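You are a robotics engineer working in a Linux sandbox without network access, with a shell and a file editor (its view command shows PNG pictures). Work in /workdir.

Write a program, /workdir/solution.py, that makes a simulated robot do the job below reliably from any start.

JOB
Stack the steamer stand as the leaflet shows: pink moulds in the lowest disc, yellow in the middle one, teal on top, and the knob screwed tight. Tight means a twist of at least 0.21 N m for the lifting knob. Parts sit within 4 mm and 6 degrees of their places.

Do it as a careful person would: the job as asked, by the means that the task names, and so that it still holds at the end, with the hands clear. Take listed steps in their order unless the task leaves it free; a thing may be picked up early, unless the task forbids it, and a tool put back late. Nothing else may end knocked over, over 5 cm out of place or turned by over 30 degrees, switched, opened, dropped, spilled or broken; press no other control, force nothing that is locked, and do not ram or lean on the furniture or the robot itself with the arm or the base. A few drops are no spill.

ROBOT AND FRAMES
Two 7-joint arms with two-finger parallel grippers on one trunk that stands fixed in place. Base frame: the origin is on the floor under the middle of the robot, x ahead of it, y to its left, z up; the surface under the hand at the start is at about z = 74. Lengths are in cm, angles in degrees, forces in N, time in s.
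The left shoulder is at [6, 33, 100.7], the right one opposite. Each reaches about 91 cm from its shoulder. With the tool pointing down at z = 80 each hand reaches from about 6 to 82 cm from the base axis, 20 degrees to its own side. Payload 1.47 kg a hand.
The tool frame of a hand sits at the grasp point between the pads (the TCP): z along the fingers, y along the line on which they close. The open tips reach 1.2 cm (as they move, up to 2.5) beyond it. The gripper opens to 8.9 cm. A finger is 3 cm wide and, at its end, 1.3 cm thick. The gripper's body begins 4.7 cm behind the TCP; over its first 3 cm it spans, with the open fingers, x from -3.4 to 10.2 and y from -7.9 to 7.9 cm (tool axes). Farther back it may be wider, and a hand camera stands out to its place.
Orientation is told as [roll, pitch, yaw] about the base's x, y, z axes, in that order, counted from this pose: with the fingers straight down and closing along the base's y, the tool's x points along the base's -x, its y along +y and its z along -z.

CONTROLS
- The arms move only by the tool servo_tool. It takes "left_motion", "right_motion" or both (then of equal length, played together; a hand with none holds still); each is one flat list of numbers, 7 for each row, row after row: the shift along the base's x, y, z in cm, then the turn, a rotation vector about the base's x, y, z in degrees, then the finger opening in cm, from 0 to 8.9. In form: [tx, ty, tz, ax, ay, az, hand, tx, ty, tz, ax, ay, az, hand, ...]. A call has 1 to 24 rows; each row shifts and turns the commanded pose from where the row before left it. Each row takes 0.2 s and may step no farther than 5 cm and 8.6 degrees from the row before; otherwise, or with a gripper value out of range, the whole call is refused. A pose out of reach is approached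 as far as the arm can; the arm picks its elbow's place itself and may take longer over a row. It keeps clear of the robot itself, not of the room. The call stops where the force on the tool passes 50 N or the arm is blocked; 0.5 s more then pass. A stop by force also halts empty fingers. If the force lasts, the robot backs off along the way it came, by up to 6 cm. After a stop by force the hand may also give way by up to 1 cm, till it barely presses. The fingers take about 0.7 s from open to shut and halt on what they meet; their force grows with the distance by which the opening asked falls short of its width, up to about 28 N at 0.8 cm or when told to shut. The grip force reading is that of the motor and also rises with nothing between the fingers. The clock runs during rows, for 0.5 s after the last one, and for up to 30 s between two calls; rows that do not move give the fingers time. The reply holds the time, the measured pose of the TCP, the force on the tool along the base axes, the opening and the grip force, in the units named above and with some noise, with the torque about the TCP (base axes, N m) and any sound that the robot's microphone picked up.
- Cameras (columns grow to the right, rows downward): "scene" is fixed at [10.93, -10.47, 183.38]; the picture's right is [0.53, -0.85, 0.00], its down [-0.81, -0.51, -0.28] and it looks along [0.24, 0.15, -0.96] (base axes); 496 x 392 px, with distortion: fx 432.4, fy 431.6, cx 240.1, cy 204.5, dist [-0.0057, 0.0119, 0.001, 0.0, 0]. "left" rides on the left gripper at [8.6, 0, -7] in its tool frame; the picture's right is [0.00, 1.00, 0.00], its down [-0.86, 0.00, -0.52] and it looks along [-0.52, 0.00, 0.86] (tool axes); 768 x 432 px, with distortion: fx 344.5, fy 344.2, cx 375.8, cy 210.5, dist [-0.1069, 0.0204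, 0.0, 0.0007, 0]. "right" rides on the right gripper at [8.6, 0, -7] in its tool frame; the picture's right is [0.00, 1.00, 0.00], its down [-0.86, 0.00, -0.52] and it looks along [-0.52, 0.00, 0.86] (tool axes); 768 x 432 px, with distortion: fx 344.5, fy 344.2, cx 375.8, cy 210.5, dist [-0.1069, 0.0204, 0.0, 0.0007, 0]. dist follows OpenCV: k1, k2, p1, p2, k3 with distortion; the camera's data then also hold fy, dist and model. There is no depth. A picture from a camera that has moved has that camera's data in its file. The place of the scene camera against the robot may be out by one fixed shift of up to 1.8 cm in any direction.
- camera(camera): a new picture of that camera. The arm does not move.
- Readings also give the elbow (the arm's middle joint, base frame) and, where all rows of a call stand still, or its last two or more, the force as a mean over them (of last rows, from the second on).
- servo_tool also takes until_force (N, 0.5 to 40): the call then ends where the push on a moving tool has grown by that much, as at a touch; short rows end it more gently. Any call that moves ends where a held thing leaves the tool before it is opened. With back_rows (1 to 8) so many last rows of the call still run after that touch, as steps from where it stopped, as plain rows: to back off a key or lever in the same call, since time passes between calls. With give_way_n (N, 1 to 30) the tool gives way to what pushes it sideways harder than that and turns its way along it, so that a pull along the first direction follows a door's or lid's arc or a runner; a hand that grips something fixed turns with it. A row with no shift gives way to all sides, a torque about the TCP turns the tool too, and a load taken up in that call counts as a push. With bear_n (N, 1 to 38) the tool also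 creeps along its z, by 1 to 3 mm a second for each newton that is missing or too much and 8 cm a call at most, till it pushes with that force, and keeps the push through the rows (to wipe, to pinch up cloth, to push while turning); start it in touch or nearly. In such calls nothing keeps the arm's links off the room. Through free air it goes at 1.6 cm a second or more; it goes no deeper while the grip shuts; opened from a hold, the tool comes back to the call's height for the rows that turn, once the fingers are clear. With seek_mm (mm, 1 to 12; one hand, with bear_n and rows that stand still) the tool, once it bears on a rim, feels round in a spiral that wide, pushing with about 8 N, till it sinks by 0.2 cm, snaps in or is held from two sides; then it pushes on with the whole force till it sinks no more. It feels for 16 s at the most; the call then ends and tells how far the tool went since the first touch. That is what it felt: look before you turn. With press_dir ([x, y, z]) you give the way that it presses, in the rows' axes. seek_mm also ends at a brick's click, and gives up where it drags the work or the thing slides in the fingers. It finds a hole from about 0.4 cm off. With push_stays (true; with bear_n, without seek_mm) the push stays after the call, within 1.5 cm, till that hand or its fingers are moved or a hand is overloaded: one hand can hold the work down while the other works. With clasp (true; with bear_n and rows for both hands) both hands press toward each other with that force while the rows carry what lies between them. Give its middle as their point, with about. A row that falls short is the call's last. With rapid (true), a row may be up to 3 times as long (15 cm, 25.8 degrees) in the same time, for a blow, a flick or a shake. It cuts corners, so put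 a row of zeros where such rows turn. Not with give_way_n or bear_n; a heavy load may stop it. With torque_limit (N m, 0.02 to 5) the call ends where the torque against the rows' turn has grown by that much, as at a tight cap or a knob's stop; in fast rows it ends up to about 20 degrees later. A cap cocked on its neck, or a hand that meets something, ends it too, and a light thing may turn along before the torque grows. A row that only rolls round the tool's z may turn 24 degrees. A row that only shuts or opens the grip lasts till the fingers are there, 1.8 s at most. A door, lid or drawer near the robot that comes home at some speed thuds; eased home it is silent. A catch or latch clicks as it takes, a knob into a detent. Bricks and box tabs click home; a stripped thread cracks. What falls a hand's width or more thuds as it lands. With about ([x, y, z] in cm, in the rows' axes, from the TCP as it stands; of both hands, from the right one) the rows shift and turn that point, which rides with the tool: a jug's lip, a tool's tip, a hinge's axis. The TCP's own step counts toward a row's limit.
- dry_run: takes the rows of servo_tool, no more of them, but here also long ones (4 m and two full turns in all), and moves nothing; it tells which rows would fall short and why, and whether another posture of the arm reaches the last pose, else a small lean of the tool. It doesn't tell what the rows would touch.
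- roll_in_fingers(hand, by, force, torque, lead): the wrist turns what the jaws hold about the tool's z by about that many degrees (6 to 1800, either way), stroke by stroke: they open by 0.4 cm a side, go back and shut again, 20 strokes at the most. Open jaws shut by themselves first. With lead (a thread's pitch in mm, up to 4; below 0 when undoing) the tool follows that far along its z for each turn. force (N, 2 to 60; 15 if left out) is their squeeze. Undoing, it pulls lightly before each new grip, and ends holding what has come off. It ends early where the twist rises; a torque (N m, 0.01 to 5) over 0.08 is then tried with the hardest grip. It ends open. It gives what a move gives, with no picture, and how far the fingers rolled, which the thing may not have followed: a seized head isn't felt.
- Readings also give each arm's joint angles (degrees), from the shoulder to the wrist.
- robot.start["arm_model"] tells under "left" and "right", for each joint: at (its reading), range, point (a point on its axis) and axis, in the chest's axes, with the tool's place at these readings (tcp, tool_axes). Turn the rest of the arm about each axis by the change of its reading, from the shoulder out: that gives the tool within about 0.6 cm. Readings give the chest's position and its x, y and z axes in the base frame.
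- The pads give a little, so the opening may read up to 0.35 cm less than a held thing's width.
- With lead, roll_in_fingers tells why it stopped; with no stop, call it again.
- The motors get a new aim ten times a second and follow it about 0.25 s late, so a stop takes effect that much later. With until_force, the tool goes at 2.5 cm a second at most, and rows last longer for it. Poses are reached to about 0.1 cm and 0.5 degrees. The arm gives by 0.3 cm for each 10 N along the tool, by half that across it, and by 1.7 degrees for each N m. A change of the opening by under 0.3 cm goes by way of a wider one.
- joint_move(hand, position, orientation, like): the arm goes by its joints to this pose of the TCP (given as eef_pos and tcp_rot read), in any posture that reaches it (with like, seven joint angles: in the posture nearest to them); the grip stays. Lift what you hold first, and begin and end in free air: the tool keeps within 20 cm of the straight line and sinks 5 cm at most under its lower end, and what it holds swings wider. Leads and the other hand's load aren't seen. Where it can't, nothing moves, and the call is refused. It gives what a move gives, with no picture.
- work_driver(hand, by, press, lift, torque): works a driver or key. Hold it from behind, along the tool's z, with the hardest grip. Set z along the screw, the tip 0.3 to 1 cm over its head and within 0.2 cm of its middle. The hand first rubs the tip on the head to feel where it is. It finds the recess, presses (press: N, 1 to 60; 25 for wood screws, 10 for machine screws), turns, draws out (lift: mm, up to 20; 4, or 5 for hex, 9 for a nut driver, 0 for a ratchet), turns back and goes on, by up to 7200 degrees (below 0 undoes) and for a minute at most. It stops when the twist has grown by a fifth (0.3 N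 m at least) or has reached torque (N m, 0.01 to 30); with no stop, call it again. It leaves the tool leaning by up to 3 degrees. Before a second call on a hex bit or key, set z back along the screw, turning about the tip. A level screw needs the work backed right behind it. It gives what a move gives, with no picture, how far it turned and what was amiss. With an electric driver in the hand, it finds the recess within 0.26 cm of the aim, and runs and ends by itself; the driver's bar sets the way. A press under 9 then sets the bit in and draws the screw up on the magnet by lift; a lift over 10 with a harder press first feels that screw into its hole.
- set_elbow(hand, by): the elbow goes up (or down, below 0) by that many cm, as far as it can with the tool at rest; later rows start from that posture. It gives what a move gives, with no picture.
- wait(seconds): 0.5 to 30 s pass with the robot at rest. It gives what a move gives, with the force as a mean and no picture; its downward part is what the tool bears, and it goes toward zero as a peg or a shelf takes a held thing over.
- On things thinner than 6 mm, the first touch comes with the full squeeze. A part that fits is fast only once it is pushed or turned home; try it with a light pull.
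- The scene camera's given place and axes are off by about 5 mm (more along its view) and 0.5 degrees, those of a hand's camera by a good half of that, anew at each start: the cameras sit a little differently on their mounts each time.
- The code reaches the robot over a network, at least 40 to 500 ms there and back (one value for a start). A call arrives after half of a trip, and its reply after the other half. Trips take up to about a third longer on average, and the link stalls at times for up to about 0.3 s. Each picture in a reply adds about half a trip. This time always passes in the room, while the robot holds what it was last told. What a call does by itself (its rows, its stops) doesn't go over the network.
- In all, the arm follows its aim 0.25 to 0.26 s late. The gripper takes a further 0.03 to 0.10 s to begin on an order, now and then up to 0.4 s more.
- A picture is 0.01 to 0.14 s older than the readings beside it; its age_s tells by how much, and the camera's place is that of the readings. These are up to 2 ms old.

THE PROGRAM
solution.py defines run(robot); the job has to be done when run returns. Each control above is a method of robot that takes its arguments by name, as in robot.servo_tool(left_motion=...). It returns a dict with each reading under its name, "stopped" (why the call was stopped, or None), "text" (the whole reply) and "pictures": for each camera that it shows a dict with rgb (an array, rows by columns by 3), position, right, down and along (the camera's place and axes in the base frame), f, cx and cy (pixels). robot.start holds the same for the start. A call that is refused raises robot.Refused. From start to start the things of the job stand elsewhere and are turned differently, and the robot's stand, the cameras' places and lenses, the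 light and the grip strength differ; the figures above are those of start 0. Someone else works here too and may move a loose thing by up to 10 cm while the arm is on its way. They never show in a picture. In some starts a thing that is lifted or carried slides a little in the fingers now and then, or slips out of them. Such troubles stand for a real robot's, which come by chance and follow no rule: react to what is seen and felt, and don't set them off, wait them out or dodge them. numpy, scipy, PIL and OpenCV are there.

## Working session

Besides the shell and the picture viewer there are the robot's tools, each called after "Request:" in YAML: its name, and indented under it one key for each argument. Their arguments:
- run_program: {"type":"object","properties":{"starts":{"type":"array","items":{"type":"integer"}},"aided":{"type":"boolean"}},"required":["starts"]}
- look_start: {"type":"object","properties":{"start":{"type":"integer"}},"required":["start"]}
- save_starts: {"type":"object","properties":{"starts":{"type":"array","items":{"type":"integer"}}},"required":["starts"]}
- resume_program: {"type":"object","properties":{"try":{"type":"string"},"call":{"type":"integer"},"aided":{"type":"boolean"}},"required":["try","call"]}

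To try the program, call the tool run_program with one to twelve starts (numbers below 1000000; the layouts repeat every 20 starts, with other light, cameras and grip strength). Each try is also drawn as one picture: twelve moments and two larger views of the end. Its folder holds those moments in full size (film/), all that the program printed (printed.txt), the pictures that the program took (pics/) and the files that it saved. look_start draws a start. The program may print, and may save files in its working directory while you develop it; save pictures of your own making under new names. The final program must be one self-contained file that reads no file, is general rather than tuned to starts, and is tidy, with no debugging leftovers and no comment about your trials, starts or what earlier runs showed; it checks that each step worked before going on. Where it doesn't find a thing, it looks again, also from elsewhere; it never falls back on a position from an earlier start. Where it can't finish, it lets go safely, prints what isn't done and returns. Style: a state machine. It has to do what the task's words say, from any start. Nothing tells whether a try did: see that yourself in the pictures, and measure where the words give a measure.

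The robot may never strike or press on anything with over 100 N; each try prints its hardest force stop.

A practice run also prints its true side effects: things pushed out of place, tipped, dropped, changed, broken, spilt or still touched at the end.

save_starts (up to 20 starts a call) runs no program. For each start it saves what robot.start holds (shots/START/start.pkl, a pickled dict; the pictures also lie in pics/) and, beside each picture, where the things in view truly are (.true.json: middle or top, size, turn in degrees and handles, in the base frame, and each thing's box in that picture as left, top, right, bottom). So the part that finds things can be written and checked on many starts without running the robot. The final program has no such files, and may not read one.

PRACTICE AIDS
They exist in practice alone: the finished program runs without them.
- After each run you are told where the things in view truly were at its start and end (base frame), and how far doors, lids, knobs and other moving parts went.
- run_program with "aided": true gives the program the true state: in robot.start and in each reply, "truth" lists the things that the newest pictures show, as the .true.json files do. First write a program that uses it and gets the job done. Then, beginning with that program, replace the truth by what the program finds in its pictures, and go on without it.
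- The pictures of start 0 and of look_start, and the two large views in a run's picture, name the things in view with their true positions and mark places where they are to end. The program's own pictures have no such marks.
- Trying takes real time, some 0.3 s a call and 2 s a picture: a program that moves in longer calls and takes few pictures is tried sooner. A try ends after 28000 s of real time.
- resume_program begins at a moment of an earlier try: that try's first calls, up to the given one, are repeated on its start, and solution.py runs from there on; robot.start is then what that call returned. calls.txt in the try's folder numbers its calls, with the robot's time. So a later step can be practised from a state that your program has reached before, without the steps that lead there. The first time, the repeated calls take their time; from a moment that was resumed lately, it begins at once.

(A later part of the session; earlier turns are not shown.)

```bash
cd /workdir; ls; ls dev; wc -l dev/{head,geom,vision,find,motion,plan,task,debug}.py
```

```text
dev
pics
runs
shots
solution.py
start0
LF.pkl
a.py
a1.py
a2.py
a3.py
b.py
b2.py
build.sh
c.py
d.py
debug.py
dig.py
e1.py
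e2.py
e3.py
e4.py
e5.py
ed.py
env.py
find.py
find_old.py
geom.py
head.py
lib0.py
m0.pkl
m0.png
m1.png
m2.png
m3.png
mkres.py
motion.py
plan.py
rows.pkl
show.sh
sol_008.py
sol_016.py
t1.py
t2.py
t3.py
t4.py
t5.py
task.py
thr.py
u.py
v.png
v2.png
vis0.py
vision.py
x0.pkl
x1.py
x2.py
x3.py
   17 dev/head.py
  148 dev/geom.py
  204 dev/vision.py
  350 dev/find.py
  262 dev/motion.py
  199 dev/plan.py
  579 dev/task.py
   97 dev/debug.py
 1856 total
```

```bash
cd /workdir; cat dev/head.py dev/geom.py dev/vision.py
```

```text
"""Stack the steamer stand: moulds, sleeves and discs tier by tier, then screw on the knob.

Lengths are in cm, angles in degrees, forces in N. A pose is a 4 x 4 matrix; a part's frame has
its origin in the middle of its foot and its z along its axis.
"""
import contextlib
import itertools
import math
from collections import namedtuple
from dataclasses import dataclass, replace
from enum import Enum, auto

import cv2
import numpy as np
from scipy.optimize import least_squares, linear_sum_assignment
from scipy.spatial.transform import Rotation

# ---------------------------------------------------------------- poses

UP = np.array([0.0, 0.0, 1.0])


def turn(vector):
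    return Rotation.from_rotvec(vector, degrees=True).as_matrix()


def pose_at(position, rotation=np.eye(3)):
    pose = np.eye(4)
    pose[:3, :3], pose[:3, 3] = rotation, position
    return pose


def spun(angle):
    """A pose that only turns about z."""
    return pose_at((0.0, 0.0, 0.0), turn(angle * UP))


def carry(pose, points):
    return np.asarray(points, float) @ pose[:3, :3].T + pose[:3, 3]


def nudged(pose, step):
    """The pose shifted by step[:3] and turned about its own origin by step[3:]."""
    return pose_at(pose[:3, 3] + step[:3], turn(step[3:]) @ pose[:3, :3])


def heading(angle):
    return np.array([math.cos(math.radians(angle)), math.sin(math.radians(angle)), 0.0])


def bearing(vector):
    return math.degrees(math.atan2(vector[1], vector[0]))


def wrap(angle, period=360.0):
    return (angle + period / 2) % period - period / 2


def tilt_of(pose):
    return math.degrees(math.acos(np.clip(pose[2, 2], -1, 1)))


def apart(a, b):
    """Distance on the table between two points."""
    return math.hypot(a[0] - b[0], a[1] - b[1])


# ---------------------------------------------------------------- the parts and the gripper

TABLE_Z = 74.0
TRAY_FLOOR, TRAY_RIM = 0.4, 1.2
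PLATE_R, PLATE_H = 8.25, 0.3
HOLE_RING, HOLE_R = 5.1, 2.13
HUB_R, HUB_H = 1.65, 1.6
SLEEVE_H = 3.0
MOULD_R, MOULD_H, MOULD_FOOT = 2.65, 3.2, 1.2
KNOB_R, KNOB_H = 1.55, 3.15
LEG_H = 2.0
TIER_H = HUB_H + SLEEVE_H
ROD_R, ROD_H, THREAD_H, BORE_R = 0.35, 11.9, 1.3, 0.43
PLATE_Z = TABLE_Z + LEG_H
ROD_TOP = PLATE_Z + ROD_H
LEAFLET_WIDTH, LEAFLET_DEPTH, LEAFLET_H = 42.0, 14.7, 26.3

# Which half of a circle shows as an edge when it is seen from above; from below it is the other half.
FAR, NEAR, ROUND = -1, 1, 0
Arc = namedtuple("Arc", "r z side x y", defaults=(0.0, 0.0))
Drum = namedtuple("Drum", "r z0 z1 x y", defaults=(0.0, 0.0))
Shape = namedtuple("Shape", "arcs walls solids")

MOULD = Shape([Arc(2.63, 3.2, FAR), Arc(2.5, 2.52, FAR), Arc(2.56, 3.11, NEAR), Arc(2.55, 1.24, NEAR)],
              [], [Drum(2.55, 1.25, 2.5), Drum(1.9, 0.0, 1.25)])
SLEEVE = Shape([Arc(1.64, 3.0, ROUND), Arc(1.63, 0.08, NEAR), Arc(BORE_R, 2.91, FAR)],
               [Drum(1.65, 0.2, 2.8)], [Drum(1.65, 0.0, 2.85)])
KNOB = Shape([Arc(1.49, 2.85, FAR), Arc(1.53, 1.7, NEAR), Arc(0.97, 0.0, NEAR)],
             [Drum(1.53, 1.8, 2.7), Drum(0.95, 0.2, 1.6)], [Drum(1.52, 1.7, 2.8)])

FALLEN_MOULD = Shape([Arc(2.62, 3.19, ROUND), Arc(2.52, 1.21, ROUND), Arc(1.7, 0.02, ROUND)],
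                     [Drum(2.57, 1.4, 3.0)], [Drum(2.57, 1.2, 3.2), Drum(1.8, 0.0, 1.2)])
FALLEN_SLEEVE = Shape([Arc(1.63, 2.97, FAR), Arc(1.63, 0.03, NEAR), Arc(BORE_R, 3.0, ROUND), Arc(BORE_R, 0.0, ROUND)],
                      [Drum(1.65, 0.2, 2.8)], [Drum(1.65, 0.0, 3.0)])
FALLEN_KNOB = Shape([Arc(1.49, 2.85, FAR), Arc(1.53, 1.7, NEAR), Arc(0.97, 0.0, NEAR)],
                    KNOB.walls, [Drum(1.52, 1.7, 2.8), Drum(1.0, 0.0, 3.15)])


def hole_place(hole):
    """Where a mould's foot is when it sits in one of the four holes, in the plate's frame."""
    return HOLE_RING * heading(90 * hole) + (PLATE_H - MOULD_FOOT) * UP


def shifted(shape, by):
    x, y, z = by
    drums = [[Drum(d.r, d.z0 + z, d.z1 + z, x, y) for d in group] for group in (shape.walls, shape.solids)]
    return Shape([Arc(a.r, a.z + z, a.side, x, y) for a in shape.arcs], *drums)


def plate_shape(filled=(), sleeve=False, rod=0.0):
    """A plate with moulds in the filled holes, perhaps a sleeve on its hub, and a rod up to the given height."""
    arcs = [Arc(PLATE_R, PLATE_H, FAR), Arc(PLATE_R, 0.0, NEAR), Arc(HUB_R, PLATE_H, NEAR)]
    shape = Shape(arcs, [], [Drum(PLATE_R, 0.0, PLATE_H), Drum(HUB_R, PLATE_H, HUB_H)])
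    extras = [shifted(MOULD, hole_place(hole)) for hole in filled]
    for hole in range(4):
        arcs += [Arc(0.25, PLATE_H, ROUND, *(r * heading(90 * hole + 45))[:2]) for r in (3.6, 5.4, 7.2)]
        if hole not in filled:
            arcs.append(Arc(HOLE_R, PLATE_H, ROUND, *hole_place(hole)[:2]))
    if sleeve:
        extras.append(shifted(SLEEVE._replace(arcs=SLEEVE.arcs[:1]), HUB_H * UP))
    else:
        arcs.append(Arc(HUB_R, HUB_H, ROUND))
    if rod:
        foot = TIER_H if sleeve else HUB_H
        extras.append(Shape([], [Drum(ROD_R, foot + 0.3, rod - THREAD_H)], [Drum(ROD_R + 0.15, foot - 0.1, rod)]))
    else:
        arcs.append(Arc(BORE_R, HUB_H, ROUND))
    return Shape(*(sum(groups, []) for groups in zip(shape, *extras)))


DISC = plate_shape()
COLOURS = ("pink", "yellow", "teal")

# The shape upright and fallen, the size, and the tilts at which the part may come to rest after a fall.
Kind = namedtuple("Kind", "shape fallen radius height rests")
KINDS = {"sleeve": Kind(SLEEVE, FALLEN_SLEEVE, HUB_R, SLEEVE_H, (90,)),
         "knob": Kind(KNOB, FALLEN_KNOB, KNOB_R, KNOB_H, (72, 90, 165)),
         "disc": Kind(DISC, DISC, PLATE_R, HUB_H, ()),
         **{colour: Kind(MOULD, FALLEN_MOULD, MOULD_R, MOULD_H, (25, 58, 90, 180)) for colour in COLOURS}}

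WIDE_OPEN = 8.9


def tip_reach(opening):
    """How far the finger tips stand out beyond the TCP."""
    return float(np.interp(opening, [0.0, 3.3, 5.3, 6.5, 8.9], [2.45, 2.46, 2.21, 2.0, 1.21]))


def finger_boxes(opening):
    """The fingers and their knuckles as (low corner, high corner) in the tool frame."""
    tip, y = tip_reach(opening), opening / 2
    one = [((-1.55, y, tip - 6.0), (1.55, y + 1.0, tip)),
           ((-1.3, y, tip - 6.0), (1.3, y + 1.7, tip - 1.0)),
           ((-1.75, y + 0.3, tip - 9.0), (1.75, y + 2.7, tip - 4.1))]
    other = [((lo[0], -hi[1], lo[2]), (hi[0], -lo[1], hi[2])) for lo, hi in one]
    return [(np.array(lo), np.array(hi)) for lo, hi in one + other]


# ---------------------------------------------------------------- pictures

def sample(image, pixels, mode=cv2.INTER_LINEAR):
    pixels = np.asarray(pixels, np.float32)
    flat = pixels.reshape(1, -1, 2) if pixels.ndim < 3 else pixels
    found = cv2.remap(image, flat[..., 0], flat[..., 1], mode, borderMode=cv2.BORDER_REPLICATE)
    return found.reshape(pixels.shape[:-1] + image.shape[2:])


def edge_tensor(rgb, blur):
    """Per pixel: squared colour gradient, and the two parts of its doubled-angle direction."""
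    smooth = cv2.GaussianBlur(np.sqrt(rgb.astype(np.float32) + 6), (0, 0), blur)
    gx, gy = cv2.Scharr(smooth, -1, 1, 0) / 32, cv2.Scharr(smooth, -1, 0, 1) / 32
    xx, yy, xy = (gx * gx).sum(-1), (gy * gy).sum(-1), (gx * gy).sum(-1)
    return np.dstack([xx + yy, xx - yy, 2 * xy])


def across(tensor, normals):
    """The share of sampled edge tensors that runs across the given normals."""
    nx, ny = normals[..., 0], normals[..., 1]
    return tensor[..., 1] * (nx * nx - ny * ny) + tensor[..., 2] * 2 * nx * ny


def behind_drum(eye, points, drum):
    """Which of the points a drum hides from the eye; all are given in the drum's frame."""
    rays, points = eye - points, points - (drum.x, drum.y, 0.0)
    rise = np.where(np.abs(rays[:, 2]) < 1e-9, 1e-9, rays[:, 2])
    t0, t1 = (drum.z0 + 0.03 - points[:, 2]) / rise, (drum.z1 - 0.03 - points[:, 2]) / rise
    low, high = np.maximum(np.minimum(t0, t1), 0), np.minimum(np.maximum(t0, t1), 1)
    nearest = -(points[:, :2] * rays[:, :2]).sum(1) / ((rays[:, :2] ** 2).sum(1) + 1e-9)
    t = np.clip(nearest, low, np.maximum(high, low))
    return (high > low) & (np.linalg.norm(points[:, :2] + t[:, None] * rays[:, :2], axis=1) < drum.r - 0.08)


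def told_pose(picture):
    u, _, v = np.linalg.svd(np.array([picture[axis] for axis in ("right", "down", "along")], float))
    return pose_at(picture["position"], (u @ v).T)


class View:
    """A hand camera's picture, with the place of the camera and of the fingers."""

    def __init__(self, picture, tool, opening, mount):
        self.rgb = np.asarray(picture["rgb"])
        self.tool, self.opening = tool, opening
        self.told = told_pose(picture)
        self.focal = np.array([picture["f"], picture.get("fy", picture["f"])])
        self.middle = np.array([picture["cx"], picture["cy"]])
        self.dist = np.array(picture.get("dist", np.zeros(5)), float)
        self.tensor = edge_tensor(self.rgb, 0.7)
        self.faint = 5 * float(np.median(self.tensor[..., 0])) + 4e-4
        self.field = cv2.GaussianBlur(self.tensor / (self.tensor[..., :1] + 2 * self.faint), (0, 0), 1.5)
        self.level = float(np.percentile(self.rgb.max(-1), 70))
        self.remount(mount)
        self.beyond_fingers = np.zeros(self.rgb.shape[:2], np.uint8)
        self.beyond_fingers[4:-4, 4:-4] = 1
        for box in finger_boxes(opening):
            corners = self.project(carry(tool, list(itertools.product(*zip(*box)))))
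            cv2.fillConvexPoly(self.beyond_fingers, cv2.convexHull(corners.astype(np.int32)), 0)

    def remount(self, mount):
        """Correct the told camera pose by a shift and a turn in its own frame."""
        self.camera = self.told @ nudged(np.eye(4), mount)
        self.eye = self.camera[:3, 3]

    def local(self, points):
        return (np.asarray(points, float) - self.eye) @ self.camera[:3, :3]

    def project(self, points):
        q = self.local(points)
        depth = np.maximum(q[..., 2], 0.1)
        x, y = np.clip(q[..., 0] / depth, -4, 4), np.clip(q[..., 1] / depth, -4, 4)
        k1, k2, p1, p2, k3 = self.dist
        r = x * x + y * y
        gain = 1 + r * (k1 + r * (k2 + r * k3))
        bent = [x * gain + 2 * p1 * x * y + p2 * (r + 2 * x * x), y * gain + p1 * (r + 2 * y * y) + 2 * p2 * x * y]
        return np.stack(bent, -1) * self.focal + self.middle

    def shows_room(self, pixels):
        """Which pixels lie in the picture and off the fingers."""
        return sample(self.beyond_fingers, pixels, cv2.INTER_NEAREST) > 0

    def sees(self, points, blockers=()):
        """Which points lie in the picture and are hidden neither by a finger nor by a (pose, drums) blocker."""
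        pixels, size = self.project(points), np.array(self.rgb.shape[1::-1])
        seen = (self.local(points)[:, 2] > 1) & ((pixels > 3) & (pixels < size - 4)).all(1)
        to_tool = np.linalg.inv(self.tool)
        eye = carry(to_tool, self.eye)
        step = 1 / (carry(to_tool, points) - eye + 1e-9)
        for low, high in finger_boxes(self.opening):
            t0, t1 = (low - eye) * step, (high - eye) * step
            enter, leave = np.minimum(t0, t1).max(1), np.maximum(t0, t1).min(1)
            seen &= ~((enter < leave) & (enter > 0) & (enter < 0.98))
        for pose, drums in blockers:
            back = np.linalg.inv(pose)
            for drum in drums:
                seen &= ~behind_drum(carry(back, self.eye), carry(back, points), drum)
        return seen

    def colours(self, points, blockers=()):
        """The colours at those of the points that are in sight."""
        points = points[self.sees(points, blockers)]
        return sample(self.rgb, self.project(points)).astype(float) if len(points) else np.zeros((0, 3))


def ring(r, z, count=24):
    angles = np.linspace(0, 2 * np.pi, count, endpoint=False)
    return np.c_[r * np.cos(angles), r * np.sin(angles), np.full(count, z)]


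# ---------------------------------------------------------------- fitting a shape to a picture

Outline = namedtuple("Outline", "points pixels normals share")
Fit = namedtuple("Fit", "pose quality share count")
NO_FIT = Fit(np.eye(4), 0.0, 0.0, 0)
FLAT = np.array([3.0, 3.0, 0.3, 0.01, 0.01, 10.0])
SEATED = np.array([3.0, 3.0, 0.02, 0.01, 0.01, 10.0])
SLID = np.array([1.0, 0.1, 0.3, 0.01, 0.01, 10.0])
SWUNG = np.array([1.0, 0.1, 0.5, 0.3, 10.0, 10.0])
RESTING = np.array([3.0, 3.0, 0.4, 10.0, 10.0, 10.0])
LOOSE = np.array([3.0, 3.0, 3.0, 10.0, 10.0, 10.0])


def quality_of(fit):
    return fit.quality


def evidence_of(fit):
    return fit.quality * fit.count


def outline(view, shape, pose, blockers=()):
    """The shape's visible edge points (in its frame), their pixels and normals, and the share in sight."""
    eye = carry(np.linalg.inv(pose), view.eye)
    points, tangents = [], []
    for arc in shape.arcs:
        spokes = ring(1.0, 0.0, int(8 + 16 * arc.r))
        rim = spokes * arc.r + (arc.x, arc.y, arc.z)
        facing = ((eye - rim) * spokes).sum(1) / np.linalg.norm(eye - rim, axis=1)
        side = arc.side if eye[2] > arc.z else -arc.side
        keep = facing * side >= 0.05 * (side == NEAR)
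        points.append(rim[keep])
        tangents.append(np.cross(UP, spokes[keep]))
    for wall in shape.walls:
        if math.hypot(*eye[:2]) > 1.5 * wall.r:
            spread = math.degrees(math.acos(wall.r / math.hypot(*eye[:2])))
            heights = np.arange(wall.z0, wall.z1, 0.3)[:, None]
            for side in (-1, 1):
                points.append(wall.r * heading(bearing(eye) + side * spread) + heights * UP)
                tangents.append(np.ones_like(heights) * UP)
    points, tangents = np.vstack(points), np.vstack(tangents)
    free = np.ones(len(points), bool)
    for drum in shape.solids:
        free &= ~behind_drum(eye, points, drum)
    keep = free & view.sees(carry(pose, points), blockers)
    pixels = view.project(carry(pose, points[keep]))
    along = view.project(carry(pose, points[keep] + 0.01 * tangents[keep])) - pixels
    normals = along[:, ::-1] * (1, -1) / (np.linalg.norm(along, axis=1, keepdims=True) + 1e-9)
    return Outline(points[keep], pixels, normals, keep.sum() / max(free.sum(), 1))


def nearest_edges(view, line, reach):
    """For each outline point: the offset of the best edge along its normal, and that edge's weight."""
    offsets = np.arange(-2 * reach - 1, 2 * reach + 1.01, 0.5)
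    probes = line.pixels[:, None] + offsets[None, :, None] * line.normals[:, None]
    power = np.maximum(across(sample(view.tensor, probes, cv2.INTER_CUBIC), line.normals[:, None]), 0)
    slope = np.sqrt(power)
    before, here, after = slope[:, :-2], slope[:, 1:-1], slope[:, 2:]
    peaks = (here >= before) & (here > after)
    strength = here / (here + 2 * math.sqrt(view.faint))
    best = (peaks * strength * np.exp(-0.5 * (offsets[1:-1] / reach) ** 2)).argmax(1)
    pick = np.arange(len(best)), best
    fraction = 0.25 * (before - after)[pick] / np.minimum((before - 2 * here + after)[pick], -1e-9)
    return offsets[1:-1][best] + np.clip(fraction, -0.25, 0.25), (peaks * strength)[pick]


def refine(view, shape, pose, spread=FLAT, blockers=(), axes=np.eye(3)):
    """Pull the shape onto the picture's edges; spread tells how far it may be out along and about the axes."""
    total, basis = np.zeros(6), np.kron(np.eye(2), axes)
    for reach in (3.0, 2.0, 1.5, 1.0, 1.0):
        line = outline(view, shape, pose, blockers)
        if len(line.points) < 20:
            return Fit(pose, 0.0, line.share, 0)
        offsets, weights = nearest_edges(view, line, reach)
        slopes = np.stack([((view.project(carry(nudged(pose, 0.01 * unit), line.points)) - line.pixels)
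                            * line.normals).sum(1) / 0.01 for unit in basis.T], 1)
        step, trust = np.zeros(6), np.diag(2.0 / spread ** 2)
        for _ in range(6):
            firm = weights / (1 + ((offsets - slopes @ step) / (0.5 * reach)) ** 2)
            step = np.linalg.solve(slopes.T @ (slopes * firm[:, None]) + trust, slopes.T @ (firm * offsets) - trust @ total)
        pose, total = nudged(pose, basis @ step), total + step
    agree = np.exp(-0.5 * ((offsets - slopes @ step) / 0.8) ** 2)
    return Fit(pose, float(np.mean(agree * np.minimum(weights / 0.5, 1))), line.share, len(agree))


def best_pose(view, shape, poses, blockers=()):
    """Out of many poses that lie close together, the one whose outline matches the picture best."""
    line = outline(view, shape, poses[len(poses) // 2], blockers)
    if len(line.points) < 20:
        return NO_FIT
    poses = np.array(poses)
    points = np.einsum("pij,nj->pni", poses[:, :3, :3], line.points) + poses[:, None, :3, 3]
    matches = across(sample(view.field, view.project(points)), line.normals).mean(1)
    return Fit(poses[matches.argmax()], float(matches.max()), line.share, len(line.points))
```

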